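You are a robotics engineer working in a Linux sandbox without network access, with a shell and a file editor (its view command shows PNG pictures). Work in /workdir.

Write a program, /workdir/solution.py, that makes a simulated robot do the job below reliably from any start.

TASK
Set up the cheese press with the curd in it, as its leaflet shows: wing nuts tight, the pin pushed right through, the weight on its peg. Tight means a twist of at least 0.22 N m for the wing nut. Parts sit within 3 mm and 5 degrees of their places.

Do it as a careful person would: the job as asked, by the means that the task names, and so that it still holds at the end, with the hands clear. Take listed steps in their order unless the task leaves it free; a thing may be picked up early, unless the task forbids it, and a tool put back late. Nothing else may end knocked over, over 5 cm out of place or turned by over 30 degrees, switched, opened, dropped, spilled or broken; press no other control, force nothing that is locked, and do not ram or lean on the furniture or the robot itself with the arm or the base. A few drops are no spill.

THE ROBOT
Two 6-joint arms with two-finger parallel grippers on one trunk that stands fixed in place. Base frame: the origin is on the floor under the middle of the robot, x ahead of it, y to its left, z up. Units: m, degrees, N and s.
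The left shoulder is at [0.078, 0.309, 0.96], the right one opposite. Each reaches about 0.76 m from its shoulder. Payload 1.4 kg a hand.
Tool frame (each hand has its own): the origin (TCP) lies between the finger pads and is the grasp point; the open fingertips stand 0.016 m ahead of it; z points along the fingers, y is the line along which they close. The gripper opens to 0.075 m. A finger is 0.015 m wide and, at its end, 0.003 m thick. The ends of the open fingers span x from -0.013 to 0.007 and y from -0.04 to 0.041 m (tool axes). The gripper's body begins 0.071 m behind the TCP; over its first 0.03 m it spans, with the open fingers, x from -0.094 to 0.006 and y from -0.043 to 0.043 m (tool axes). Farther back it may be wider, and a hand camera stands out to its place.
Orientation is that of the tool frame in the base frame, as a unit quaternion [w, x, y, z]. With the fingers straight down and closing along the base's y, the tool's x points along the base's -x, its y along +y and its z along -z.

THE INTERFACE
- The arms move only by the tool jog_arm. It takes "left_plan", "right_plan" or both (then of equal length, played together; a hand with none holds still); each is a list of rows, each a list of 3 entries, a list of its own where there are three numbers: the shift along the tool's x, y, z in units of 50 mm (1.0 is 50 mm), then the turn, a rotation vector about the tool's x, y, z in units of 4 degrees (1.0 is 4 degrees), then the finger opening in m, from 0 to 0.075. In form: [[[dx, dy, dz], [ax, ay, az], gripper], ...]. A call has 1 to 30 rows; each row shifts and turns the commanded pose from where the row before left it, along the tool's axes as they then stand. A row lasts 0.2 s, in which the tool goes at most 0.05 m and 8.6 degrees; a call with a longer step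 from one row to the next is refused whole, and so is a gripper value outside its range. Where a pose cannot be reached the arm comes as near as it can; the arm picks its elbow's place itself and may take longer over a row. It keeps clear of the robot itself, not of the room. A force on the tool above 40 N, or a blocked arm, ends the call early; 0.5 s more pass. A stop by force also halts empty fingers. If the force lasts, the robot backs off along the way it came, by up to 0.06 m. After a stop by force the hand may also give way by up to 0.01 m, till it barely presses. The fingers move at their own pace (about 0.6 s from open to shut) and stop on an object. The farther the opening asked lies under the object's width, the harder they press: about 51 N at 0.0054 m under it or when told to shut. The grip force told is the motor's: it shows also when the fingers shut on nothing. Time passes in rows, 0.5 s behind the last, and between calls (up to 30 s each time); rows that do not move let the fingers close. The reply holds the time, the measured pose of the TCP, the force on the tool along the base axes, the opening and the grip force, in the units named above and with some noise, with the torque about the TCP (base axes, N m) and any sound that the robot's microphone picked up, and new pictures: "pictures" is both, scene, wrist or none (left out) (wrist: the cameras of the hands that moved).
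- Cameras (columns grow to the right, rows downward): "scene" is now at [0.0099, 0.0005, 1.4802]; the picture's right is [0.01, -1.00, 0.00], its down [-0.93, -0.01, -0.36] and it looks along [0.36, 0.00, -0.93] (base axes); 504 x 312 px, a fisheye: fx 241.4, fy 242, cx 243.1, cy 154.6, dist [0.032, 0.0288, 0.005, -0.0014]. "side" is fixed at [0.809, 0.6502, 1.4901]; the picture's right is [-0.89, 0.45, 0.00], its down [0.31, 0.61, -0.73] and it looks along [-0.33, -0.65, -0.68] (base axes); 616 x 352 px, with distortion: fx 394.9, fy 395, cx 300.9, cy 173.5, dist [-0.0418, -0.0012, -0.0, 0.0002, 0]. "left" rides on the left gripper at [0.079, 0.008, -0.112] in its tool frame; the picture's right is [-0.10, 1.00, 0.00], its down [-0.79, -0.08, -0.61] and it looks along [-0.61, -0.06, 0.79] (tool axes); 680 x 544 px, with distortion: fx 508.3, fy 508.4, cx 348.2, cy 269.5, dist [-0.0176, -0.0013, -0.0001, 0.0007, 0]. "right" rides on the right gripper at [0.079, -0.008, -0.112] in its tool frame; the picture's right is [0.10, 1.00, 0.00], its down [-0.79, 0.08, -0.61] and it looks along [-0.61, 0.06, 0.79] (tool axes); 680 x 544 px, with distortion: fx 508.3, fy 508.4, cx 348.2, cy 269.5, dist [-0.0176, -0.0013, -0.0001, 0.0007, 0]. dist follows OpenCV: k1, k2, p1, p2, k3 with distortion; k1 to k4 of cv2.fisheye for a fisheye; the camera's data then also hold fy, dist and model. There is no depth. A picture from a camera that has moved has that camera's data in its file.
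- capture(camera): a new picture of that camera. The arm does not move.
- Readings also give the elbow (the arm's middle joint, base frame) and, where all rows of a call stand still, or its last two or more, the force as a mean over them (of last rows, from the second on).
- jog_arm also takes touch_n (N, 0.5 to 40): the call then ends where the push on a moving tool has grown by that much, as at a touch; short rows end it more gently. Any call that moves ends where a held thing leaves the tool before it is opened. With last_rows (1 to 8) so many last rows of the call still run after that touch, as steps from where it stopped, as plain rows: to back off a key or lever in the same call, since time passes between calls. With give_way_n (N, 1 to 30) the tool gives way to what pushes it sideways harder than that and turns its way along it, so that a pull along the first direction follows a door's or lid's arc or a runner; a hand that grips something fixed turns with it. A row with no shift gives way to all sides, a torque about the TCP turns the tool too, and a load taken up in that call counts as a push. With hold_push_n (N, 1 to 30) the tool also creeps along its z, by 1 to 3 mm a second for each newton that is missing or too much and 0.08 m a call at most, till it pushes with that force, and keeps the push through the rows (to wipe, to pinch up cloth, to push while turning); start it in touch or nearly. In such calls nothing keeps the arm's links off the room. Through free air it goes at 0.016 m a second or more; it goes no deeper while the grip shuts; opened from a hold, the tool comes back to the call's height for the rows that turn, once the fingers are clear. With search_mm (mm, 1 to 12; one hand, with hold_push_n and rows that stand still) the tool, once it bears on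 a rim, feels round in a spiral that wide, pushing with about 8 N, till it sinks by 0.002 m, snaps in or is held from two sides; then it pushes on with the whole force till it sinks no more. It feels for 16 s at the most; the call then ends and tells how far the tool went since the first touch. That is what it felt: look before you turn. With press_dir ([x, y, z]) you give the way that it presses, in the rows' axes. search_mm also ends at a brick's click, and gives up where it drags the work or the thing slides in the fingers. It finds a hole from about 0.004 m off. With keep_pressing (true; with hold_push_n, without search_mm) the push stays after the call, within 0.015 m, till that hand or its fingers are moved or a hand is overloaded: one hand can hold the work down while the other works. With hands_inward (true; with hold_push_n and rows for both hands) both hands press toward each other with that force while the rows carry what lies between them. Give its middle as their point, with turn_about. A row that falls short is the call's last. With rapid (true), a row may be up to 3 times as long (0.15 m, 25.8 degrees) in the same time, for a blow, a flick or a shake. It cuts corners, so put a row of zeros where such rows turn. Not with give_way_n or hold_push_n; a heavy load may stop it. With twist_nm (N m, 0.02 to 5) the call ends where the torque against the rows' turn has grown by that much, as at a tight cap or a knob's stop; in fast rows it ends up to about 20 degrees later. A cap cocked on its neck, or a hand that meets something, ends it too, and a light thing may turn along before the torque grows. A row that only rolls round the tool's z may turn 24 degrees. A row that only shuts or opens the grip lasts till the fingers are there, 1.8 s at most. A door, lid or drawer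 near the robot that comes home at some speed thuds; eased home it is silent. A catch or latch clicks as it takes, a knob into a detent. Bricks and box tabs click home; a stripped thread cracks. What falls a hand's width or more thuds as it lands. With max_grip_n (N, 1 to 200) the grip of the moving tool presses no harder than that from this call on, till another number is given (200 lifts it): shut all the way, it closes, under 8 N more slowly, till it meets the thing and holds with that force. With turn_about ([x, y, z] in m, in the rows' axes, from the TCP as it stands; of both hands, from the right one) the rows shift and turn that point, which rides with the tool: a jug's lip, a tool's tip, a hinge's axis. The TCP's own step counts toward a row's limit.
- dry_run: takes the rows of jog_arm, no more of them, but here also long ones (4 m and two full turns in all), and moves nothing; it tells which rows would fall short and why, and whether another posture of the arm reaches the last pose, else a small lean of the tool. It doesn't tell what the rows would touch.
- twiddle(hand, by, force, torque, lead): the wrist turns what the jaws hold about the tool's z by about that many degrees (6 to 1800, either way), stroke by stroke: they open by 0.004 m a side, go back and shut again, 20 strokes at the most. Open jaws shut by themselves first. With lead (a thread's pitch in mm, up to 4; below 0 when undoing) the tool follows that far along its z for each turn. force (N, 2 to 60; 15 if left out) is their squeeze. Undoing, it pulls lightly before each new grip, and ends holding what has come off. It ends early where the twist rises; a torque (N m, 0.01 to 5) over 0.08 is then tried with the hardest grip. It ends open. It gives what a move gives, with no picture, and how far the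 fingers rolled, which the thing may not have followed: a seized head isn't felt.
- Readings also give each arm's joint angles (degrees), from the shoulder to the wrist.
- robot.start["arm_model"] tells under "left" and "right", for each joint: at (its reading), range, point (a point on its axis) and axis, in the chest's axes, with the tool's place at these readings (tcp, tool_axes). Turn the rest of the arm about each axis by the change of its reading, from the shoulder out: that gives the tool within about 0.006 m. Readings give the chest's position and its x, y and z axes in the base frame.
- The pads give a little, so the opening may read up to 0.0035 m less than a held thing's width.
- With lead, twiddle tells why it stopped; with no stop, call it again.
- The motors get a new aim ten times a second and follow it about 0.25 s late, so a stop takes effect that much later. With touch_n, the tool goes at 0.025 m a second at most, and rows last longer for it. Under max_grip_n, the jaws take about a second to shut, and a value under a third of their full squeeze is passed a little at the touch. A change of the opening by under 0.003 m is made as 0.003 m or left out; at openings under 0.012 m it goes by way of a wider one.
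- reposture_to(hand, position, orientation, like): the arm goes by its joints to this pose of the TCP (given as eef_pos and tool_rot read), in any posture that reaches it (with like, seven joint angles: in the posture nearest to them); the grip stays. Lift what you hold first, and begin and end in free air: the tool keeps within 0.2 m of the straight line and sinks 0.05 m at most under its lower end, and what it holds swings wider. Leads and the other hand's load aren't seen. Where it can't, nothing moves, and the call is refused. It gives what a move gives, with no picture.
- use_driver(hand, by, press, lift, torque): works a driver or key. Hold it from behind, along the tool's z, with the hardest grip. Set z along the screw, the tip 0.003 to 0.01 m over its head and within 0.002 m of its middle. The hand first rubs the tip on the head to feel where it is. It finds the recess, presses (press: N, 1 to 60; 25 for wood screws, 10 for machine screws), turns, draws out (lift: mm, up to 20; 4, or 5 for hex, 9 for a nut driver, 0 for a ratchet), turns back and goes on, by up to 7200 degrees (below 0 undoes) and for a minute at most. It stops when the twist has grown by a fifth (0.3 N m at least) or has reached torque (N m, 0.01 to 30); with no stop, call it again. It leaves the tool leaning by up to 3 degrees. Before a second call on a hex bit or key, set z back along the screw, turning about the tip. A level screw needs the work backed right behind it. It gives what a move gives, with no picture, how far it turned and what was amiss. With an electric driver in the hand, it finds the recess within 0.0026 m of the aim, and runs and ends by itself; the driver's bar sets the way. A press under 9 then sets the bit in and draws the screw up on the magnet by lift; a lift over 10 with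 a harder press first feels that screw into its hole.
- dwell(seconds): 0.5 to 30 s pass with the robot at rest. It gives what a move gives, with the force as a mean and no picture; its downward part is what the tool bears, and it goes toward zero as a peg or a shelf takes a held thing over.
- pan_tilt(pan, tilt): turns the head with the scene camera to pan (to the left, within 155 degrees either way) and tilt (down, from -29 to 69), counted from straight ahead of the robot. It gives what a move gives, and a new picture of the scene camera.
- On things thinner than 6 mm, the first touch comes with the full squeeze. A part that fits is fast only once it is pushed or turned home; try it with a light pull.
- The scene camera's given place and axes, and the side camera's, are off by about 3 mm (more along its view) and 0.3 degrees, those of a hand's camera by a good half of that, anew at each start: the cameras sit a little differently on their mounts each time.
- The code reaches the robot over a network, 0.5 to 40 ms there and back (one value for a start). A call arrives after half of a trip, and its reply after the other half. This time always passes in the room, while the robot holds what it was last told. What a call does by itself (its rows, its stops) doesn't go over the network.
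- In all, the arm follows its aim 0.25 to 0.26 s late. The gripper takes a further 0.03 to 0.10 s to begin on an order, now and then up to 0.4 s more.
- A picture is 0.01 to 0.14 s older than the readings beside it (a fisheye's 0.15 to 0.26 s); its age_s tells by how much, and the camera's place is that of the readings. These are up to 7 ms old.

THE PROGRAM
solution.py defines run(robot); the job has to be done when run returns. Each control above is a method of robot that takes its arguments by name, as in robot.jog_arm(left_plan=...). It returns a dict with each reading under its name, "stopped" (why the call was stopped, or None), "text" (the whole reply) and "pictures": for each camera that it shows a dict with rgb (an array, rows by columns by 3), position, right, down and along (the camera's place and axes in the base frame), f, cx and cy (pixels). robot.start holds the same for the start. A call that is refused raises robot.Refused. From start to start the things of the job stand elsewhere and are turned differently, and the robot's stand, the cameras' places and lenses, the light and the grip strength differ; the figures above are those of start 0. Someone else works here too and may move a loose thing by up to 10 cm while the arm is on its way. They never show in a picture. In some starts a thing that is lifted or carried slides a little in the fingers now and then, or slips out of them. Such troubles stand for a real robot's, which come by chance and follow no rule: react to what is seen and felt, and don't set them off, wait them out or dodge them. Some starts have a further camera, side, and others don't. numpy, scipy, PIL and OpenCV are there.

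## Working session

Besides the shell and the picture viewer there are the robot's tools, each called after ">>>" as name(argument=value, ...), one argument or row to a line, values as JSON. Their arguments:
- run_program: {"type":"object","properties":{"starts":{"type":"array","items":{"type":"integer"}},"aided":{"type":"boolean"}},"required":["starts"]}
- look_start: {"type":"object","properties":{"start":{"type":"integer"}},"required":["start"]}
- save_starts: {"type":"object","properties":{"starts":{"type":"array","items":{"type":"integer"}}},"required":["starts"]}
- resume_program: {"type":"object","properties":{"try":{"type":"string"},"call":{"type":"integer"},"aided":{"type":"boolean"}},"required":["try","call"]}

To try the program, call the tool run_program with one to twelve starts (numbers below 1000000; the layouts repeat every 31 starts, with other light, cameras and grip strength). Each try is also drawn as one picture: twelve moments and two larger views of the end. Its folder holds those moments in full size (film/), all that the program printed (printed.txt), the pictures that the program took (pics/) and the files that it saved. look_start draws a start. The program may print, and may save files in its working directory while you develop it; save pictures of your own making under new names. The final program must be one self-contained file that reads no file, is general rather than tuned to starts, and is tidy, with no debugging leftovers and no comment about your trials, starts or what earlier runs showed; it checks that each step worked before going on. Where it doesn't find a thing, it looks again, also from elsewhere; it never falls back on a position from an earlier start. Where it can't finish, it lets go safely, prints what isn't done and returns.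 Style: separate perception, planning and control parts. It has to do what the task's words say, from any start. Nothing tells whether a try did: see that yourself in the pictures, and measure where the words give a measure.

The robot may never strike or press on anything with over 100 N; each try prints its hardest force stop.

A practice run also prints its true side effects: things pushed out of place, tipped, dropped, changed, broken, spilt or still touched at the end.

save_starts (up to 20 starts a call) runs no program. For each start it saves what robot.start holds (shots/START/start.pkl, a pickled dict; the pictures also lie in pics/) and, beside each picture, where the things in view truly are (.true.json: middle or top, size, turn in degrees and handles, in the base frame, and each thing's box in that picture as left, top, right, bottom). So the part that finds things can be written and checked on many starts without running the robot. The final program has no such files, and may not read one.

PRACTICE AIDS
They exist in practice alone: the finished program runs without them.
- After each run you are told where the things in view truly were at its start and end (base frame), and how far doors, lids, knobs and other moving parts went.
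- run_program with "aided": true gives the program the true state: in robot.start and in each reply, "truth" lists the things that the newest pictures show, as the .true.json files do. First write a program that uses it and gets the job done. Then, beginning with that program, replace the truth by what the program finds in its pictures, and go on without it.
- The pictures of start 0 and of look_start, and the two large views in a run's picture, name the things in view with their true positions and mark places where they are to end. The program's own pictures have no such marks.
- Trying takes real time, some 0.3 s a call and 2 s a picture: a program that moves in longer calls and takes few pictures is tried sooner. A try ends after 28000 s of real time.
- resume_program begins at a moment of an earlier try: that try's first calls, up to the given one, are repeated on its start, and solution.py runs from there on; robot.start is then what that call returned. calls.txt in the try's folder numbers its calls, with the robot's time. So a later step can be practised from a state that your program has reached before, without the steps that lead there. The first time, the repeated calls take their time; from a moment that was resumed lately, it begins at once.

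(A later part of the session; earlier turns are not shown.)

```bash
cd /workdir; cat src/52_moves.py
```

```text
class Pinch:
    """A way to take a part, in millimetres: where, along which line the fingers close, how wide it
    is there, and how far the fingertips pass that place. The hand may come from any side of that
    line, up to a lean from the part's z. A skewed pinch comes turned about the part's length, and rolls
    the part more or less straight."""

    def __init__(self, point, closing, width, bite, cost=0, margin=9, skew=0, exact=True, lean=180):
        self.point, self.width, self.cost, self.exact = np.array(point) * MM, width * MM, cost, exact
        self.opening = min(WIDE_OPEN, (width + 2 * margin) * MM)
        self.closing = unit(closing)
        first = unit(np.cross(closing, X if abs(closing[2]) else Z))
        ways = rotation(self.closing * np.arange(0, 360, 15)[:, None] * DEG) @ first
        ways, self.skew = ways[angle_between(ways, -Z) < (lean + 1) * DEG], abs(skew)
        axes = np.array([np.c_[np.cross(y, z), y, z] for y in both(self.closing) for z in ways])
        self.holds = pose_of(axes, self.point + axes[..., 2] * (bite * MM - FINGERTIP))
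        self.takes = turn(X * skew * DEG, self.point) @ self.holds

    @functools.cache
    def clear_of(self, shape):
        """Which of the takes bring the open hand round the part without touching it."""
        probes = hand_probes(self.opening)
        gaps = [shape.distance(carry(self.takes, probes - Z * back)).min(axis=1) for back in np.linspace(0, BACK, 4)]
        return np.flatnonzero(np.min(gaps, axis=0) > 2 * MM)


def skewed(point, closing, width, bite, cost=3, margin=9, skews=(-38, -20, 20, 38)):
    return [Pinch(point, closing, width, bite, cost + abs(skew) / 10, margin, skew, False) for skew in skews]


def peg_pinches(cost):
    return [Pinch((LEVER_PEG, 0, 31), rotation(Z * yaw * DEG) @ X, 8, bite, cost + abs(yaw) / 40 + extra, exact=False, lean=lean)
            for yaw in (0, -30, 30, -60, 60, 90) for bite, extra, lean in ((6, 0, 90), (3, 0.5, 30), (0.5, 1, 60), (-1.5, 2, 45))]


PINCHES = {
    "base": [Pinch((0, 0, z), Y, 8, 13, z / 12, 12) for z in (60, 80, 95, 110)],
    "dish": [Pinch((0, 48.7, 13), Y, 3, 6, margin=6), Pinch((0, 48.5, 15), Y, 3, 4, 1.5, 7),
             *skewed((0, 48.7, 14), Y, 3, 5, 3, 8, (-15, -25, -35, -45))],
    "mould": [Pinch((0, 0, 38), Y, 67, 10), Pinch((31.7, 0, 44), X, 4, 8, 4)],
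    "curd": [Pinch((0, 0, 32), Y, 54, 5), Pinch((0, 0, 20), Y, 54, 8, 4, exact=False)],
    "follower": [Pinch((0, 0, 21), Y, 28, 6), Pinch((0, 0, 7), Y, 58, 4, 4, 7, exact=False)],
    "pillar": [Pinch((0, 0, 72), Y, 26, 9), Pinch((0, 0, 55), Y, 26, 8, 1, 6), Pinch((0, 0, 82), Y, 26, 5, 2, 6)],
    "bridge": [Pinch((x, 0, 10), Y, 38, 6, abs(x + 5) / 30) for x in (-45, -5, 25, -70, 65)]
    + [Pinch((PIVOT[0], 0, 48), Y, 31, 10, 1), Pinch((10, 0, 8), Z, 16, 8, 2, exact=False)]
    + [Pinch((PIVOT[0], y, 48), X, 22, 8, 2) for y in both(11.5)],
    "nut": [Pinch((0, 0, 7), rotation(Z * yaw * DEG) @ Y, 17, 4.5, abs(yaw) / 20) for yaw in (0, -25, 25)]
    + [Pinch((0, 0, 13), X, 37, 5, 4, exact=False), Pinch((0, 0, 5.5), Z, 11, 5, 3, 6, exact=False),
       *[Pinch((x, 0, 8), Y, 17, 3, 2.5 + abs(x), 5, exact=not x) for x in (0, 3)],
       Pinch((16, 0, 14), Y, 3.4, 3, 5, 6, exact=False)],
    "plunger": [Pinch((0, 0, 51), Y, 22, 6.5), Pinch((0, 0, 51), Y, 22, 4.5, 1.5, 5),
                Pinch((0, 0, 28), Y, 14, 4, 3, 6, exact=False)],
    "lever": [Pinch((x, 0, 13), Y, 14, 8, abs(x - 10) / 40) for x in (-30, 10, 50, 80)]
    + [Pinch((x, 0, 11), Z, 22, 4.5, 2 + abs(x) / 40, exact=False) for x in (0, -40, 40, -90, 75)]
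    + [Pinch((x, 0, 13), Y, 14, 8, 4, exact=False) for x in (-70, -100)]
    + [Pinch((x, 0, 20), Y, 14, 4, 4 + abs(x) / 100, 6, exact=False) for x in (-100, -60, 0, 70)]
    + peg_pinches(4) + [Pinch((LEVER_PEG, 0, z), X, 8, 2, 6, 6, exact=False) for z in (37, 40)]
    + [pinch for x in (0, -80, 70) for pinch in skewed((x, 0, 14), Y, 14, 5, 3 + abs(x) / 40)
       + skewed((x, 0, 11), Z, 22, 2, 3 + abs(x) / 40)],
    "pin": [Pinch((0, 0, 12), Y, 16, 5.5), Pinch((0, 0, 12), X, 18.6, 5.5, 0.5), Pinch((0, 0, 12), X, 18.6, 4, 2, 5),
            Pinch((0, 0, -9.5), Z, 55, 3, 4, 7, exact=False)]
    + [Pinch((0, 0, z), X, 6, 4, 3, 7, exact=False) for z in (-14, -29)],
    "weight": [Pinch((0, 0, 16), Y, 44, 9), Pinch((0, 0, 16), Y, 44, 8, 1.5, 5)],
}
NUT_PINCHES = [Pinch((0, 0, 7), Y, 17, 4.5), Pinch((0, 0, 13), X, 37, 5, 1), Pinch((0, 0, 8.5), Y, 17, 3, 2)]
LEVELLING_PINCHES = peg_pinches(0) + [Pinch((x, 0, 13), Y, 14, 7, 1.5) for x in (55, 78)]
SQUEEZE = {"base": 20, "mould": 13, "curd": 4.8, "lever": 40, "pin": 18, "weight": 45}
BURDEN = {"weight": 3.2, "curd": 0.9, "dish": 1, "bridge": 1, "mould": 0.6, "lever": 0.5}
STAGE_RESTS = {"pillar": [-Z, X], "plunger": [X - 0.08 * Z], "nut": [-Z, Y]}
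BACK = 0.045
FIRM_TWIST = 0.25
LAST_TURN = PITCH * MM
PIN_PUSH = 2.6
AT_LEVER, IN_LEVER = 0.0295, 0.025
STANDING = spread_of([6, 6, 0.3], [0.25, 0.25, 4])
SEATED = spread_of([0.9, 0.9, 0.3], [0.15, 0.15, 0.35])
ON_THREAD = spread_of([0.3, 0.3, 1], [0.5, 0.5, 12])
IN_FORK = spread_of([2, 1, 0.15], [0.3, 0.05, 1])
PINNED = spread_of([0.3, 0.6, 0.3], [0.5, 0.8, 1.5])


class Seat:
    """Where a part belongs on another, in millimetres.

    The part comes from the way and is this deep in its fit when it sits; one stroke takes it in by its
    entry. A snug fit is felt for with a push, in newtons. The foci are what has to meet the fit, and the
    slack tells how little it matters if they are off. A drop is a height from which the part may be let go.
    Left to itself, the part makes the turn of its tipping.
    """

    def __init__(self, kind, host, place, depth, entry=0.7, push=0, foci=((0, 0, 0),), way=Z, drops=(0,), slack=1,
                 spread=SEATED, tipping=np.eye(4)):
        self.kind, self.host, self.way, self.depth, self.entry = kind, host, way, depth * MM, entry * MM
        self.push, self.slack, self.spread, self.tipping = push, slack, spread, tipping
        self.pose = pose_of(rotation(align(Z, way)), np.array(place) * MM)
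        self.foci, self.drops = np.array(foci) * MM, np.array(drops) * MM
        self.turns = symmetries("dish" if kind in ROUND + ("nut", "pin") else kind)
        self.thing = None


def seats():
    """The leaflet's steps in their order."""
    bridge, nut, lever = BRIDGE_TOP - 16, BRIDGE_TOP + THREAD, np.subtract(PIVOT, LEVER_HOLE)
    return [Seat("dish", "base", (PRESS_AXIS, 0, DECK), 7, 7.5),
            Seat("mould", "dish", (0, 0, 4), 4, 4.5),
            Seat("curd", "mould", (0, 0, 3), 49, 27, drops=(22, 26, 30), spread=spread_of([2, 2, 0.5], 0.5)),
            Seat("follower", "mould", (0, 0, 43), 9, 9.5),
            *[Seat("pillar", "base", (x, 0, DECK), ROD_TOP - DECK, push=2.5) for x in RODS],
            Seat("bridge", "base", (PRESS_AXIS, 0, bridge), ROD_TOP - bridge, push=2.5,
                 foci=grid(both(ROD_SPAN), [0], [0])),
            *[Seat("nut", "base", (x, 0, nut), ROD_TOP - nut, push=2.5, spread=ON_THREAD) for x in RODS],
            Seat("plunger", "bridge", (0, 0, -19), 35, push=2.5),
            Seat("lever", "bridge", (lever[0], 0, lever[1]), 22, 6, foci=[(LEVER_HOLE[0], 0, 0)], slack=(1.5, 1, 1),
                 spread=IN_FORK, tipping=turn(Y * 2.75 * DEG, (0.009, 0, 0.039))),
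            Seat("pin", "bridge", (PIVOT[0], -15.5, PIVOT[1]), 37, 7, foci=[(0, 0, -37)], way=-Y,
                 spread=spread_of([0.3, 1.5, 0.3], [0.5, 15, 0.5])),
            Seat("weight", "lever", (LEVER_PEG, 0, 22), 16, push=1.5)]


def tool_costs(space, stations, gap):
    """How awkward each run of tool poses is; infinite where it is out of reach or blocked.

    The first two poses of a run are checked for room, with the fingers this far apart.
    """
    costs = np.full(stations.shape[:-3], np.inf)
    index = np.nonzero(stations[..., 0, 2, 2] < 0.15)
    joints = space.chain.solve(stations[index])
    spare = space.chain.spare(joints).min(axis=1)
    radius = norm((stations[index][:, 0, :3, 3] - space.chain.foot)[:, :2])
    keep = (spare > 3 * DEG) & (radius > 0.2) & (np.abs(joints[:, 0, 0]) < 85 * DEG)
    index, joints, spare = tuple(i[keep] for i in index), joints[keep], spare[keep]
    room = space.room(joints[:, 0], hand_probes(gap))
    room[room > GRAZE] = np.minimum(room[room > GRAZE], space.room(joints[room > GRAZE, 1], hand_probes(gap)))
    tilt = angle_between(stations[index][:, 0, :3, 2], -Z)
    costs[index] = (np.interp(spare / DEG, [3, 10, 25], [4, 1, 0]) + (tilt / (50 * DEG)) ** 2
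                    + ((joints[:, 0, 4] - 90 * DEG) / (45 * DEG)) ** 2 + (joints[:, 0, 5] / (140 * DEG)) ** 2
                    + np.interp(room, [GRAZE, 0.003, 0.007, 0.015], [20, 5, 2, 0], left=np.inf))
    return costs


def pick_costs(space, poses, takes, opening):
    """A table by take and by pose of the part; a take like one that has failed costs more."""
    tools = poses @ takes[:, None]
    costs = tool_costs(space, np.stack([tools, tools @ shift(-Z * BACK), shift(Z * BACK) @ tools], axis=2), opening)
    for failed in space.scene.failed_takes:
        costs += 3 * (norm((tools - failed)[..., :3, 3]) < 0.015) * (norm(norm((tools - failed)[..., :3, :3])) < 0.5)
    return costs


def place_costs(space, goals, holds, width, stroke):
    """A table by hold and by goal; the part comes in over the stroke."""
    tools = goals @ holds[:, None]
    stations = np.stack([tools, shift(stroke) @ tools, tools @ shift(-Z * 0.035)], axis=2)
    return tool_costs(space, stations, min(WIDE_OPEN, width + 0.01))


class Goal:
    """The poses in which a part may be put down, what each costs, and the stroke that leads there."""

    def __init__(self, poses, stroke, costs=0, exact=False):
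        self.poses, self.stroke, self.costs, self.exact = poses, stroke, costs, exact

    def table(self, space, holds, width):
        return place_costs(space, self.poses, holds, width, self.stroke) + self.costs


class Levelling:
    """The takes with which a hand can hold the lever while the other one pushes the pin."""

    def __init__(self, scene, postures, hand):
        lever, = scene.all("lever")
        space = Space(scene, hand, postures, [lever], scene.press())
        self.chain, self.pusher, self.takes = space.chain, space.other[0], []
        for pinch in LEVELLING_PINCHES:
            tools = pinch.takes[pinch.clear_of(lever.shape)]
            costs = pinch.cost + pick_costs(space, lever.pose()[None], tools, pinch.opening)[:, 0]
            self.takes += [Take(cost, hand, pinch, tool) for cost, tool in zip(costs, tools) if cost < np.inf]
        self.joints = self.chain.solve(lever.pose() @ np.reshape([take.take for take in self.takes], (-1, 4, 4)))

    def table(self, pushing):
        """Costs by posture of the arm that pushes and by take."""
        apart = self.pusher.apart(pushing, self.chain, self.joints)
        return [take.cost for take in self.takes] + np.interp(apart, [0.035, 0.045, 0.08], [100, 4, 0])

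    def best(self, pushing):
        if not self.takes:
            raise Trouble("no hand can hold the lever")
        return self.takes[np.argmin(self.table(pushing[None])[0])]


class PinGoal(Goal):
    """There has to be room to twist the pin, and for the other hand to hold the lever."""

    def __init__(self, *args, **options):
        super().__init__(*args, **options)
        self.levellings = {}

    def table(self, space, holds, width):
        costs, helper = super().table(space, holds, width), other_than(space.limb.hand)
        costs = np.max([np.roll(costs, turns, axis=1) for turns in (-1, 0, 1)], axis=0)
        if helper not in self.levellings:
            self.levellings[helper] = Levelling(space.scene, space.postures, helper)
        rows, columns = np.nonzero(costs < np.inf)
        pushing = space.chain.solve(shift(self.stroke / 2) @ self.poses[columns] @ holds[rows])
        costs[rows, columns] += self.levellings[helper].table(pushing).min(axis=1, initial=100) / 2
        return costs


def goal_of(seat, host_pose):
    way = spin(host_pose, seat.way)
    poses = shift(way * seat.drops[:, None])[:, None] @ host_pose @ seat.pose @ seat.turns
    return (PinGoal if seat.kind == "pin" else Goal)(poses.reshape(-1, 4, 4), way * (seat.depth + 0.015 - seat.drops[0]),
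                                                     np.repeat(seat.drops / 0.008, len(seat.turns)), exact=True)


class Docking:
    """A held part on its way into its seat; its lift is how far it still has to go."""

    def __init__(self, space, thing, host, seat, width):
        self.thing, self.host, self.seat, self.trim = thing, host, seat, np.zeros(3)
        goal = goal_of(seat, host.pose())
        costs = goal.table(space, inverse(thing.local())[None], width)[0]
        if costs.min() == np.inf:
            raise Trouble(f"the {thing.kind} does not reach its place as it is held")
        drop, turned = divmod(np.argmin(costs), len(seat.turns))
        self.home, self.drop, self.eyes = seat.pose @ seat.turns[turned], seat.drops[drop], [thing.parent]

    def way(self):
        """The direction out of the seat."""
        return spin(self.host.pose(), self.seat.way)

    def pose(self, lift):
        return self.host.pose() @ shift(self.seat.way * lift) @ self.home

    def tool(self, lift):
        return self.pose(lift) @ inverse(self.thing.local())

    def offsets(self, postures):
        """How far each focus is from its place: along the way, and to the side."""
        pose = inverse(self.host.pose()) @ self.thing.pose(postures)
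        offsets = carry(pose, self.seat.foci) - carry(self.home, self.seat.foci)
        lifts = offsets @ self.seat.way
        return lifts, offsets - np.outer(lifts, self.seat.way)

    def errors(self, postures):
        """The part's lift, how far it is off to the side, and its tilt."""
        lifts, aside = self.offsets(postures)
        tilt = angle_between(self.thing.pose(postures)[:3, 2], self.pose(0)[:3, 2])
        return lifts.mean(), norm(aside / self.seat.slack).max(), tilt

    def missed(self, postures, rng):
        """The part has not gone in: the next stroke is aimed against the miss, and a little elsewhere."""
        miss = self.offsets(postures)[1].mean(axis=0).clip(-2 * MM, 2 * MM)
        self.trim = self.trim / 2 + spin(self.host.pose(), np.cross(self.seat.way, rng.normal(0, 0.3 * MM, 3)) - miss / 3)

    def settle(self, postures):
        """The part is let go: it stays about where it is held, but straight and down on its seat."""
        aside = self.offsets(postures)[1].mean(axis=0)
        self.thing.assume(self.seat.tipping @ shift(aside / 2) @ self.home, self.seat.spread, self.host,
                          self.seat.foci.mean(axis=0))

    def sights(self, others):
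        """Places just off the part and off the others, where they are about to meet."""
        bodies = [[(self.thing.shape, self.pose(self.seat.depth))], [(t.shape, t.pose()) for t in others]]
        found = []
        for own, facing in (bodies, bodies[::-1]):
            points = np.vstack([carry(pose, shape.skin[:, 0] + 0.003 * shape.skin[:, 1]) for shape, pose in own])
            foci = carry(self.pose(self.seat.depth), self.seat.foci)
            gaps = np.min([shape.distance(carry(inverse(pose), points)) for shape, pose in facing], axis=0)
            found.append(points[np.argsort(gaps + 0.3 * norm(points[:, None] - foci).min(axis=1))[:80:2]])
        return np.vstack(found)


class Take:
    """A hand's pinch on a part: the tool's pose in the part's axes, and the part's turn that the pinch counts from."""

    def __init__(self, cost, hand=None, pinch=None, tool=np.eye(4), turned=np.eye(4)):
        self.cost, self.hand, self.pinch, self.take, self.turned = cost, hand, pinch, turned @ tool, turned

    def attach(self, thing, tool, gap):
        """The fingers have shut on the part: they centre it, turn it to their pads, and squash the curd."""
        pose, pinch = inverse(tool) @ thing.pose() @ self.turned, self.pinch
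        closing = spin(pose, pinch.closing)
        roll = align(closing, Y * np.sign(closing[1])) * (0.7 if pinch.skew else 1)
        pose = turn(roll, carry(pose, pinch.point)) @ pose
        pose = shift(-Y * carry(pose, pinch.point)[1]) @ pose
        droop = max(5 if pinch.width < 0.005 else 1.5, 1.5 + pinch.skew / 3)
        thing.assume(pose, spread_of([2.5, 1, 2.5], [droop, 5, 2]), self.hand, inverse(pose)[:3, 3])
        thing.shape = squashed_curd(gap) if thing.kind == "curd" else thing.shape


class Mover:
    """Chooses the hand and the pinch that bring a part to a goal, by way of the table if need be."""

    def __init__(self, scene, postures, thing):
        self.scene, self.postures, self.thing, self.kind = scene, postures, thing, thing.kind
        self.turns, self.placings = symmetries(thing.kind), {}

    def placing(self, hand, pinch, goal, rows):
        """For these holds of a pinch, the cost of the best way to the goal."""
        costs = self.placings.setdefault((hand, pinch, goal), np.full(len(pinch.holds), np.nan))
        new = rows[np.isnan(costs[rows])]
        if len(new):
            space = Space(self.scene, hand, self.postures, [self.thing], self.scene.press())
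            costs[new] = goal.table(space, pinch.holds[new], pinch.width).min(axis=1)
        return pinch.cost + costs[rows]

    def takes(self, poses, goal):
        """For each pose of the part, the best take that brings it to the goal."""
        best, turned = [Take(np.inf)] * len(poses), (poses[:, None] @ self.turns).reshape(-1, 4, 4)
        for pinch, hand in itertools.product(PINCHES[self.kind], HANDS):
            if pinch.cost >= max(take.cost for take in best) or goal.exact and not pinch.exact:
                continue
            rows = pinch.clear_of(SHAPES[self.kind])
            if goal.exact:
                rows = rows[self.placing(hand, pinch, goal, rows) < np.inf]
            space = Space(self.scene, hand, self.postures, [self.thing], self.scene.things)
            costs = pick_costs(space, turned, pinch.takes[rows], pinch.opening)
            rows, costs = (table[costs.min(axis=1) < np.inf] for table in (rows, costs))
            costs = (costs + self.placing(hand, pinch, goal, rows)[:, None]).reshape(-1, len(poses), len(self.turns))
            for i in np.flatnonzero(costs.min(axis=(0, 2), initial=np.inf) < [take.cost for take in best]):
                row, column = divmod(np.argmin(costs[:, i]), len(self.turns))
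                best[i] = Take(costs[:, i].min(), hand, pinch, pinch.takes[rows[row]], self.turns[column])
        return best

    def stages(self, count, downs=None):
        """Poses of the part on free and level places within reach, many of them within both arms' reach."""
        scene, rng, found = self.scene, self.scene.rng, []
        space = Space(scene, "left", self.postures, [self.thing, *scene.all("board")])
        rests = [resting(self.kind, down) for down in downs or STAGE_RESTS.get(self.kind, RESTS[self.kind][:1])]
        places = scene.cells(0.006)
        nearer, farther = np.sort([norm(places - limb.chain.foot[:2]) for limb in scene.limbs.values()], axis=0)
        odds = (0.27 < nearer) * (nearer < 0.58) * np.where(farther < 0.64, 5, 1)
        for place in rng.choice(places, 4000, p=odds / odds.sum()):
            pose = shift([*place, scene.ground(place[None])[0]]) @ turn(Z * rng.uniform(0, 2 * np.pi))
            pose = pose @ rests[rng.integers(len(rests))]
            points = carry(pose, SHAPES[self.kind].sparse)
            rim = (points[:, None, :2] + grid(*[both(0.012)] * 2)).reshape(-1, 2)
            inside = min(rim[:, 0].min() - scene.table.near, scene.table.left - rim[:, 1].max())
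            if inside > 0.03 and np.ptp(scene.ground(rim)) == 0:
                points[:, 2] = np.maximum(points[:, 2], TABLE_TOP + 0.03)
                if space.distance(points).min() > 0.029 and scene.ground(rim)[0] < TABLE_TOP + 0.02:
                    found.append(pose)
            if len(found) == count:
                break
        if not found:
            raise Trouble(f"there is no room to put the {self.kind} down")
        return np.array(found)

    def staging(self, onward=None):
        """The goal of putting the part down: anywhere, or where it can be taken on to a further goal."""
        poses = self.stages(400 if onward and onward.exact and self.kind not in ROUND else 60)
        costs = np.array([take.cost + 3 for take in self.takes(poses, onward)]) if onward else np.zeros(len(poses))
        best, turns = np.argsort(costs)[:30 if self.kind in ROUND else 150], self.turns[::2 if self.kind in ROUND else 1]
        return Goal((poses[best, None] @ turns).reshape(-1, 4, 4), Z * 0.03, np.repeat(costs[best], len(turns)))

    def as_held(self):
        """The goal of lowering the part to the table without turning it upright."""
        return Goal(self.stages(200, [-self.thing.pose(self.postures)[2, :3]]), Z * 0.03)

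    def plan(self, goal):
        """The first take, and the goal to which it goes: the given one, or a stage on the way there."""
        plans = []
        for good_enough in (11, 40, np.inf):
            goal = self.staging(goal) if plans else goal
            plans.append((self.takes(self.thing.pose()[None], goal)[0], goal))
            if min(take.cost for take, _ in plans) < good_enough:
                return min(plans, key=lambda plan: plan[0].cost)
        raise Trouble(f"no hand can take the {self.kind}")


def thread_left(nut):
    return nut.local()[2, 3] - BRIDGE_TOP * MM


class Turning:
    """Strokes that screw a nut down, from what each hold costs at each yaw of the nut on the base."""

    STEP, STEPS = 10 * DEG, 36

    def __init__(self, scene, postures, seat):
        down = scene.all("base")[0].pose() @ seat.pose @ shift(-Z * THREAD * MM)
        poses, self.takes = down @ turn(-Z * self.STEP * np.arange(self.STEPS)[:, None]), []
        for hand, pinch in itertools.product(HANDS, NUT_PINCHES):
            holds = pinch.holds[(pinch.holds[:, 2, 2] < -0.45) & (pinch.holds[:, :3, 1] @ pinch.closing > 0)]
            tools = poses @ holds[:, None]
            costs = tool_costs(Space(scene, hand, postures, [seat.thing], scene.press()),
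                               np.stack([tools, tools @ shift(-Z * (BACK + 0.015))], axis=2), pinch.opening)
            self.takes += [Take(row + pinch.cost, hand, pinch, hold) for row, hold in zip(costs, holds)]

    def take(self, nut):
        """The take that begins the next stroke, and the angle from there to the stroke's end.

        The tips of the wings will do while the nut runs freely, but they slip from the fingers as it gets tight.
        """
        options = []
        for take, flip in itertools.product(self.takes, symmetries("nut")):
            first, past = divmod(-np.arctan2(*(nut.local() @ flip)[1::-1, 0]), self.STEP)
            worst = np.maximum.accumulate(np.roll(take.cost, -int(first))[:self.STEPS // 2 + 2])[2:]
            worst = worst + 30 * (thread_left(nut) < LAST_TURN) * abs(take.pinch.closing[0])
            angles = self.STEP * (2 + np.arange(len(worst))) - past
            best = np.argmin((worst + 8) / angles)
            options.append((Take((worst[best] + 8) / angles[best], take.hand, take.pinch, take.take, flip), angles[best]))
        take, angle = min(options, key=lambda option: option[0].cost)
        if take.cost == np.inf:
            raise Trouble("no hand can turn the nut")
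        return take, angle


def levelled(pose):
    """The nearest pose that stands flat on the table."""
    return pose_of(rotation(Z * np.arctan2(pose[1, 0], pose[0, 0])), [*pose[:2, 3], TABLE_TOP])


def rod_tops(base):
    return carry(base, np.array([(x, 0, ROD_TOP) for x in RODS]) * MM)


class Drag:
    """Pulls at a rod that bring the base to where the hands can work on it."""

    GYRATION = 0.13
    PIN_AND_PEG = np.array([(-71, -60, 0), (129, 0, 0)]) * MM

    def __init__(self, scene, base):
        self.scene, self.base = scene, base
        rim = base.shape.edges[:, 0]
        self.rim = thinned(rim[np.isclose(rim[:, 2], 4 * MM)], 0.015) + Z * 0.002
        self.arms = np.array([limb.chain.foot[:2] for limb in scene.limbs.values()])

    def costs(self, poses):
        """How poorly the base stands at each pose: rods, pin or peg far from their arms, a foot at the table's edge."""
        rods = norm(rod_tops(poses)[..., None, :2] - self.arms).min(axis=-1)
        pin, peg = np.moveaxis(carry(poses, self.PIN_AND_PEG)[..., :2], -2, 0)
        pusher = (pin[..., 1] < peg[..., 1]).astype(int)
        beyond = [*rods.T - 0.42, np.abs(norm(pin - self.arms[pusher]) - 0.425) - 0.12, norm(peg - self.arms[1 - pusher]) - 0.65]
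        return (np.sum(np.maximum(beyond, 0) ** 2, axis=0) / 0.03 ** 2
                + (np.maximum(0.008 - self.footing(poses), 0) / 0.002) ** 2)

    def footing(self, poses):
        """How far the nearest foot is from the table's edge."""
        return carry(poses, FEET * MM)[..., 0].min(axis=-1) - self.scene.table.near

    def gaps(self, poses, things):
        points = carry(poses, self.rim)
        gaps = [t.shape.distance(carry(inverse(t.pose()), points + Z * up)) for t in things for up in (0, 0.014)]
        return np.min(gaps + [self.scene.room_distance(points + Z * 0.03)], axis=(0, -1))

    def pulls(self, pose, things):
        """For both rods and many directions: rod, shift and the base's pose after each step of the pull."""
        rods, angles = grid(np.array(RODS) * MM, np.arange(0, 360, 12) * DEG).T
        ways, poses = np.c_[np.cos(angles), np.sin(angles), 0 * rods], np.tile(pose, (len(rods), 1, 1))
        least, step, found = np.clip(self.gaps(pose, things) - 0.5 * MM, -0.003, 0.012), 0.01, []
        for count in range(1, 25):
            arms = np.cross(Z, poses[:, :3, 0] * rods[:, None])
            swing = np.sum(arms * ways, axis=1) * step / (self.GYRATION ** 2 + rods ** 2)
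            poses = shift(ways * step - arms * swing[:, None]) @ turn(Z * swing[:, None], poses[:, :3, 3]) @ poses
            free = (self.gaps(poses, things) > (least if count > 1 else least - 0.002)) & (self.footing(poses) > min(0.014, self.footing(pose)))
            rods, ways, poses = rods[free], ways[free], poses[free]
            found += [(rod, way * step * count, after) for rod, way, after in zip(rods, ways, poses) if count > 1]
            if not free.any():
                break
        return found

    def grasp(self, postures, rod, way, after):
        """The best take of a rod for a pull."""
        best, about = Take(np.inf), shift(X * rod) @ symmetries("dish")
        for hand, pinch in itertools.product(HANDS, PINCHES["base"]):
            spaces = [Space(self.scene, hand, postures, without, [self.base]) for without in ([], [self.base])]
            spaces[1].bodies.append((self.base.shape, after, spaces[1].nearer))
            costs = pinch.cost + pick_costs(spaces[0], self.base.pose() @ about, pinch.takes, pinch.opening)
            rows, columns = np.nonzero(costs < min(best.cost, 30))
            takes = about[columns] @ pinch.takes[rows]
            costs = costs[rows, columns] + pick_costs(spaces[1], (shift(way) @ self.base.pose())[None], takes,
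                                                      pinch.opening)[:, 0]
            if costs.size and costs.min() < best.cost:
                best = Take(costs.min(), hand, pinch, takes[np.argmin(costs)])
        return best

    def plan(self, things):
        """Pulls worth making, the best first, looking one pull ahead."""
        now, pulls = self.costs(self.base.pose()), self.pulls(self.base.pose(), things)
        if now < 1 or not pulls:
            return []
        costs = self.costs(np.array([after for *_, after in pulls])) + [3 * norm(way) for _, way, _ in pulls]
        if costs.min() > 1.5:
            for i in {*np.argsort(costs)[:6], *self.scene.rng.permutation(len(pulls))[:14]}:
                ahead = [after for *_, after in self.pulls(pulls[i][2], things)] + [pulls[i][2]]
                costs[i] = min(costs[i], self.costs(np.array(ahead)).min() + 1 + 0.02 * costs[i])
        return [pulls[i] for i in np.argsort(costs)[:30] if costs[i] < now - 0.5]
```

```bash
cd /workdir; cat src/10_parts.py src/20_frames.py
```

```text
# ---- The parts. Sizes in millimetres; z is up as a part sits in the press. ----

TABLE_TOP = 0.74
DECK = 28
PRESS_AXIS = -36
ROD_SPAN = 88
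RODS = (PRESS_AXIS - ROD_SPAN, PRESS_AXIS + ROD_SPAN)
ROD_TOP = 155
FEET = grid(both(130), both(48), [0])
STUDS = grid(both(38.9), both(38.9)) + (PRESS_AXIS, 0)
PIVOT = (-35, 50.4)
LEVER_HOLE = (-103, 11)
LEVER_PEG = 97
BRIDGE_TOP = DECK + 92 + 16
THREAD = 7
PITCH = 1.25


def wing(side):
    outline = ((7, 2.8), (10.4, 2.8), (18.2, 13.3), (16.7, 17.8), (11.4, 17.1), (7, 10))
    return Hull([(side * x, y, z) for x, z in outline for y in both(1.7)], "brass", soft=1)


SHAPES = {
    "board": Shape([box(both(160), both(130), (0, 10), "green", soft=2)], step=10),
    "holder": Shape([box(both(14), both(14), (0, 16), "pale")], [Tube(15, 0, 16)], step=3),
    "base": Shape([box(both(150), both(65), (4, DECK), "pale", soft=2)]
                  + [Tube(8, DECK, ROD_TOP, at=(x, 0, 0), soft=1) for x in RODS]
                  + [Ball(8.2, (x, y, DECK + 2.8)) for x, y in STUDS] + [Tube(8, 0, 4, at=foot) for foot in FEET], step=5,
                  marks=[((x, y, DECK + 4), "red") for x, y in STUDS] + [((x, 0, ROD_TOP - 5), "grey") for x in RODS]),
    "dish": Shape([Tube(100, 0, 18, "grey", bore=95), Tube(95, 0, 4, "grey"), Tube(73, 4, 8, "grey", bore=69)],
                  step=6),
    "mould": Shape([Tube(67, 0, 52, "grey", bore=59.8), Tube(60, 0, 3, "grey")], step=5),
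    "curd": Shape([Tube(54, 0, 40, "grey", soft=3)]),
    "follower": Shape([Tube(58, 0, 12, "red", soft=0.8), Tube(28, 12, 26, "red", soft=0.8)]),
    "pillar": Shape([Tube(25.7, 0, 92, "red", bore=9.2)], step=3),
    "bridge": Shape([box(both(104), both(19), (0, 16), "pale")]
                    + [box((PIVOT[0] - 11, PIVOT[0] + 11), (7.6 * s, 15.5 * s), (16, 61), "pale") for s in (1, -1)],
                    [Tube(d, 0, 16, at=(x, 0, 0)) for x, d in ((-ROD_SPAN, 9), (0, 14.8), (ROD_SPAN, 9))]
                    + [Tube(6.4, *ends, at=(PIVOT[0], 0, PIVOT[1]), axis=Y) for ends in ((-15.5, -7.6), (7.6, 15.5))]),
    "nut": Shape([Tube(16.9, 0, 11, "brass", bore=8.4), wing(1), wing(-1)], step=2),
    "plunger": Shape([Tube(13.8, 0, 45, "grey"), Tube(22, 45, 54.8, "grey"), Tube(16, 54.8, 58, "grey")], step=2.5,
                     shiny=True),
    "lever": Shape([box(both(115), both(7), (0, 22), "red"), Tube(8, 22, 38, at=(LEVER_PEG, 0, 0))],
                   [Tube(6.4, -7, 7, at=(LEVER_HOLE[0], 0, LEVER_HOLE[1]), axis=Y)],
                   marks=[((LEVER_PEG, 0, 37), "grey")]),
    "pin": Shape([Hull([(9.3 * np.cos(a), 9.3 * np.sin(a), z) for a in np.arange(6) * 60 * DEG for z in (0, 18)],
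                       "brass", 0.6), Tube(6, -37, 0, "brass", soft=1)], step=2.5),
    "weight": Shape([Tube(44, 0, 28, "dark", bore=9.2, soft=0.8)], step=3),
}

LEAFLET = Hull([(x, y, z) for x, z in ((-3, 0), (80, 280), (220, 0)) for y in both(230)])

COUNTS = {"base": 1, "dish": 1, "mould": 1, "curd": 1, "lever": 1, "bridge": 1, "follower": 1, "pillar": 2,
          "weight": 1, "pin": 1, "nut": 2, "holder": 1, "plunger": 1}
FLAT = ("board", "base", "holder")
ROUND = ("dish", "mould", "curd", "follower", "pillar", "plunger", "weight")
EITHER_END = ("curd", "pillar", "weight")

# The ways in which a part can lie, the usual one first: its own direction that then points down.
RESTS = {"dish": [-Z, Z], "mould": [-Z, X, Z], "curd": [-Z, X], "follower": [-Z, Z, X + Z], "pillar": [-Z, X],
         "bridge": [-Z, Y, -Y], "nut": [-Z, Y, Y - Z, Z], "plunger": [-Z, X - 0.08 * Z, Z], "lever": [-Z, Y, -Y],
         "pin": [Y, Z], "weight": [-Z, X], "board": [-Z], "base": [-Z], "holder": [-Z]}


def squashed_curd(width):
    """The curd's shape between fingers that close along its y."""
    rim = Tube(54, 0, 40).spokes(27, 6) * [27.5, np.clip(width / 2 / MM, 20, 27), 0]
    return Shape([Hull(np.vstack([rim + Z * 2, rim + Z * 40]), "grey", 3)])


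def symmetries(kind):
    """The turns that leave a part looking the same."""
    count = 24 if kind in ROUND else {"pin": 6, "holder": 4, "nut": 2, "board": 2}.get(kind, 1)
    turns = turn(Z * np.linspace(0, 2 * np.pi, count, endpoint=False)[:, None])
    return np.vstack([turns, turns @ turn(X * np.pi, SHAPES[kind].middle)]) if kind in EITHER_END else turns


def resting(kind, down):
    """The part's pose with that direction down, its middle over the origin and its foot at height nought."""
    shape = SHAPES[kind]
    pose = turn(align(down, -Z) if down[2] < 1 or down[0] else X * np.pi) @ shift(-shape.middle)
    return shift(-Z * carry(pose, shape.corners)[:, 2].min()) @ pose


# ---- The hand, in its tool frame, and the robot's trunk. ----

WIDE_OPEN = 0.075
FINGERTIP = 0.016


def finger(side):
    """A finger whose pad lies in the plane y = 0."""
    cuts = ((16, -3, 0, 2.5), (-14, -31, 0.5, 6.5), (-58, -80, 2.5, 24.6))
    rings = [grid((back, 7.5), (side * inner, side * outer), [z]) for z, back, inner, outer in cuts]
    return Shape([Hull(np.vstack(pair)) for pair in zip(rings, rings[1:])], step=5)


FINGERS = {side: finger(side) for side in (1, -1)}
PALM = Shape([box((-95, 7), both(43), (-86, -58)), Tube(58, -185, -86, at=(-44, 0, 0)),
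              box((-15, 70), both(12), (-116, -104)), box((61, 97), both(26), (-128, -91))], step=8)
TRUNK = [box((-80, 165), both(420), (790, 872)), box((-110, 130), both(130), (0, 790)), Tube(90, 872, 1500, at=(-40, 0, 0))]
HAND_BALLS = MM * np.array([(0, 0, 0, 22), (-20, 0, -35, 42), *grid((-72, -18), both(20), [-72], [36]),
                            (-44, 0, -115, 38), (-44, 0, -160, 38), (30, 0, -110, 22), (79, 0, -110, 36)])


def hand_bodies(tool, gap):
    return [(PALM, tool)] + [(FINGERS[side], tool @ shift(Y * side * gap / 2)) for side in FINGERS]


def tool_axes(yaw, pitch, lean=0):
    """Fingers down, then leaned to the left, swung ahead by pitch and turned about the vertical."""
    yaw, pitch, lean = (np.asarray(angle, float)[..., None] for angle in (yaw, pitch, lean))
    return rotation(yaw * Z) @ rotation(-pitch * Y) @ rotation(lean * X) @ np.diag([-1.0, 1, -1])


# ======================================================================================
# Perception
# ======================================================================================

def spread_of(shift_mm, turn_deg):
    return np.r_[np.broadcast_to(shift_mm, 3) * MM, np.broadcast_to(turn_deg, 3) * DEG]


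class Error:
    """Small unknown corrections, and how large they are expected to be."""

    def __init__(self, spread):
        self.spread, self.value = np.array(spread, float), np.zeros(len(spread))


class Errors:
    """Several errors as one vector."""

    def __init__(self, errors):
        self.slots = {error: slice(6 * count, 6 * count + 6) for count, error in enumerate(dict.fromkeys(errors))}

    def values(self):
        return np.concatenate([error.value for error in self.slots])

    def spreads(self):
        return np.concatenate([error.spread for error in self.slots])

    def set(self, values):
        for error, slot in self.slots.items():
            error.value = values[slot]


class Frame:
    """A pose in a parent's axes, known up to an error about a pivot.

    The parent is None (the room), another Frame, a Posture, or the name of the hand that holds it.
    """

    def __init__(self, guess, spread, parent=None, pivot=(0, 0, 0)):
        self.assume(guess, spread, parent, pivot)

    def assume(self, guess, spread, parent=None, pivot=(0, 0, 0)):
        self.guess, self.error, self.parent, self.pivot = guess, Error(spread), parent, np.array(pivot, float)

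    def recentre(self):
        """Takes the present pose as the guess for further fits."""
        self.assume(self.local(), self.error.spread, self.parent, self.pivot)

    def local(self):
        return self.stepped(self.error.value)

    def stepped(self, steps):
        return shift(steps[..., :3]) @ turn(steps[..., 3:], carry(self.guess, self.pivot)) @ self.guess

    def carrier(self, postures):
        return postures[self.parent] if self.parent in HANDS else self.parent

    def pose(self, postures=None):
        parent = self.carrier(postures)
        return parent.pose(postures) @ self.local() if parent else self.local()

    def levers(self, postures):
        """For each error on the way to the room, the twist that it gives this frame."""
        parent = self.carrier(postures)
        axes = parent.pose(postures)[:3, :3] if parent else np.eye(3)
        pivot = carry(self.pose(postures), self.pivot)
        own = np.block([[axes, np.cross(pivot, axes.T).T], [np.zeros((3, 3)), axes]])
        return [(self.error, own)] + (parent.levers(postures) if parent else [])


class Thing(Frame):
    def __init__(self, kind, guess, spread, parent=None):
        self.kind, self.shape = kind, SHAPES[kind]
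        super().__init__(guess, spread, parent, self.shape.middle)

    def assume(self, guess, spread, parent=None, pivot=None):
        self.shape = self.shape if parent in HANDS else SHAPES[self.kind]
        super().assume(guess, spread, parent, self.shape.middle if pivot is None else pivot)

    def middle(self, postures=None):
        return carry(self.pose(postures), self.shape.middle)


class Limb:
    """How an arm's true joint angles, its stand and its camera's mount differ from what is read.

    The readings are about right for the fingertips at a usual working place, so a joint's offset
    turns the hand there without shifting it.
    """

    PLAY = np.array([0.15, 0.05, 0, 0.03, 0.1, 0.1]) * DEG
    SAG = np.array([0, 0.13, 0, 0.16, 0.16, 0]) * DEG
    SLACK = np.array([0, 0, 0, 0.12, 0.2, 0]) * DEG

    def __init__(self, start, hand):
        self.hand, self.side = hand, 1 if hand == "left" else -1
        self.reckoned, self.chain = Chain(start, hand), Chain(start, hand, self.stand)
        usual = np.array([0.4, 0.3 * self.side, 0.9])
        screws = self.reckoned.screws(self.reckoned.solve(pose_of(tool_axes(0, 0), usual)))
        self.drift = screws[:3] + np.cross(screws[3:].T, usual).T
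        self.offsets = Error(np.array([0.6, 0.8, 1.5, 3, 2, 2]) * DEG)
        lean = turn(np.array([0.16 * self.side, -0.63, 0]) * DEG, self.reckoned.foot)
        self.footing = Frame(lean, spread_of(3, [0.4, 0.4, 0.01]), pivot=usual)
        mount = inverse(read_tool(start, hand)) @ read_camera(start["pictures"][hand])
        self.camera = Frame(mount, spread_of(1.7, 0.17), hand)

    def errors(self):
        return [self.offsets, self.footing.error, self.camera.error]

    def stand(self):
        return shift(-self.drift @ self.offsets.value) @ self.footing.local()

    def bend(self, joints, heading):
        """True minus read angles: fixed offsets, gear play behind the last motion, and sag."""
        centre = carry(self.chain.tool(joints), [-0.04, 0, -0.14])
        load = self.chain.screws(joints).T @ np.r_[-12 * Z, np.cross(centre, -12 * Z)]
        return self.offsets.value - self.PLAY * heading + self.SAG * load + self.SLACK * np.tanh(load / 0.08)


class Posture:
    """An arm as it stood at one reading."""

    def __init__(self, limb, joints, heading, gap):
        self.limb, self.read, self.gap = limb, joints, gap
        self.strain = limb.bend(joints, heading) - limb.offsets.value
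        self.error = Error(np.array([0.1, 0.06, 0.06, 0.17, 0.17, 0.17]) * DEG)
        self.known = None, None

    def joints(self):
        return self.read + self.strain + self.limb.offsets.value + self.error.value

    def pose(self, postures=None):
        state = np.r_[self.joints(), self.limb.footing.error.value]
        if not np.array_equal(state, self.known[0]):
            self.known = state, self.limb.chain.tool(self.joints())
        return self.known[1]

    def levers(self, postures):
        screws = self.limb.chain.screws(self.joints())
        unshifted = screws - np.vstack([self.limb.drift, np.zeros((3, 6))])
        return [(self.error, screws), (self.limb.offsets, unshifted)] + self.limb.footing.levers(postures)

    def bodies(self):
        return hand_bodies(self.pose(), self.gap)


def read_tool(reading, hand):
    w, x, y, z = reading[hand + "_tool_rot"]
    return pose_of(Rotation.from_quat([x, y, z, w]).as_matrix(), reading[hand + "_eef_pos"])


def read_camera(picture):
    axes = np.array([picture["right"], picture["down"], picture["along"]]).T
    return pose_of(Rotation.from_matrix(axes).as_matrix(), picture["position"])
```

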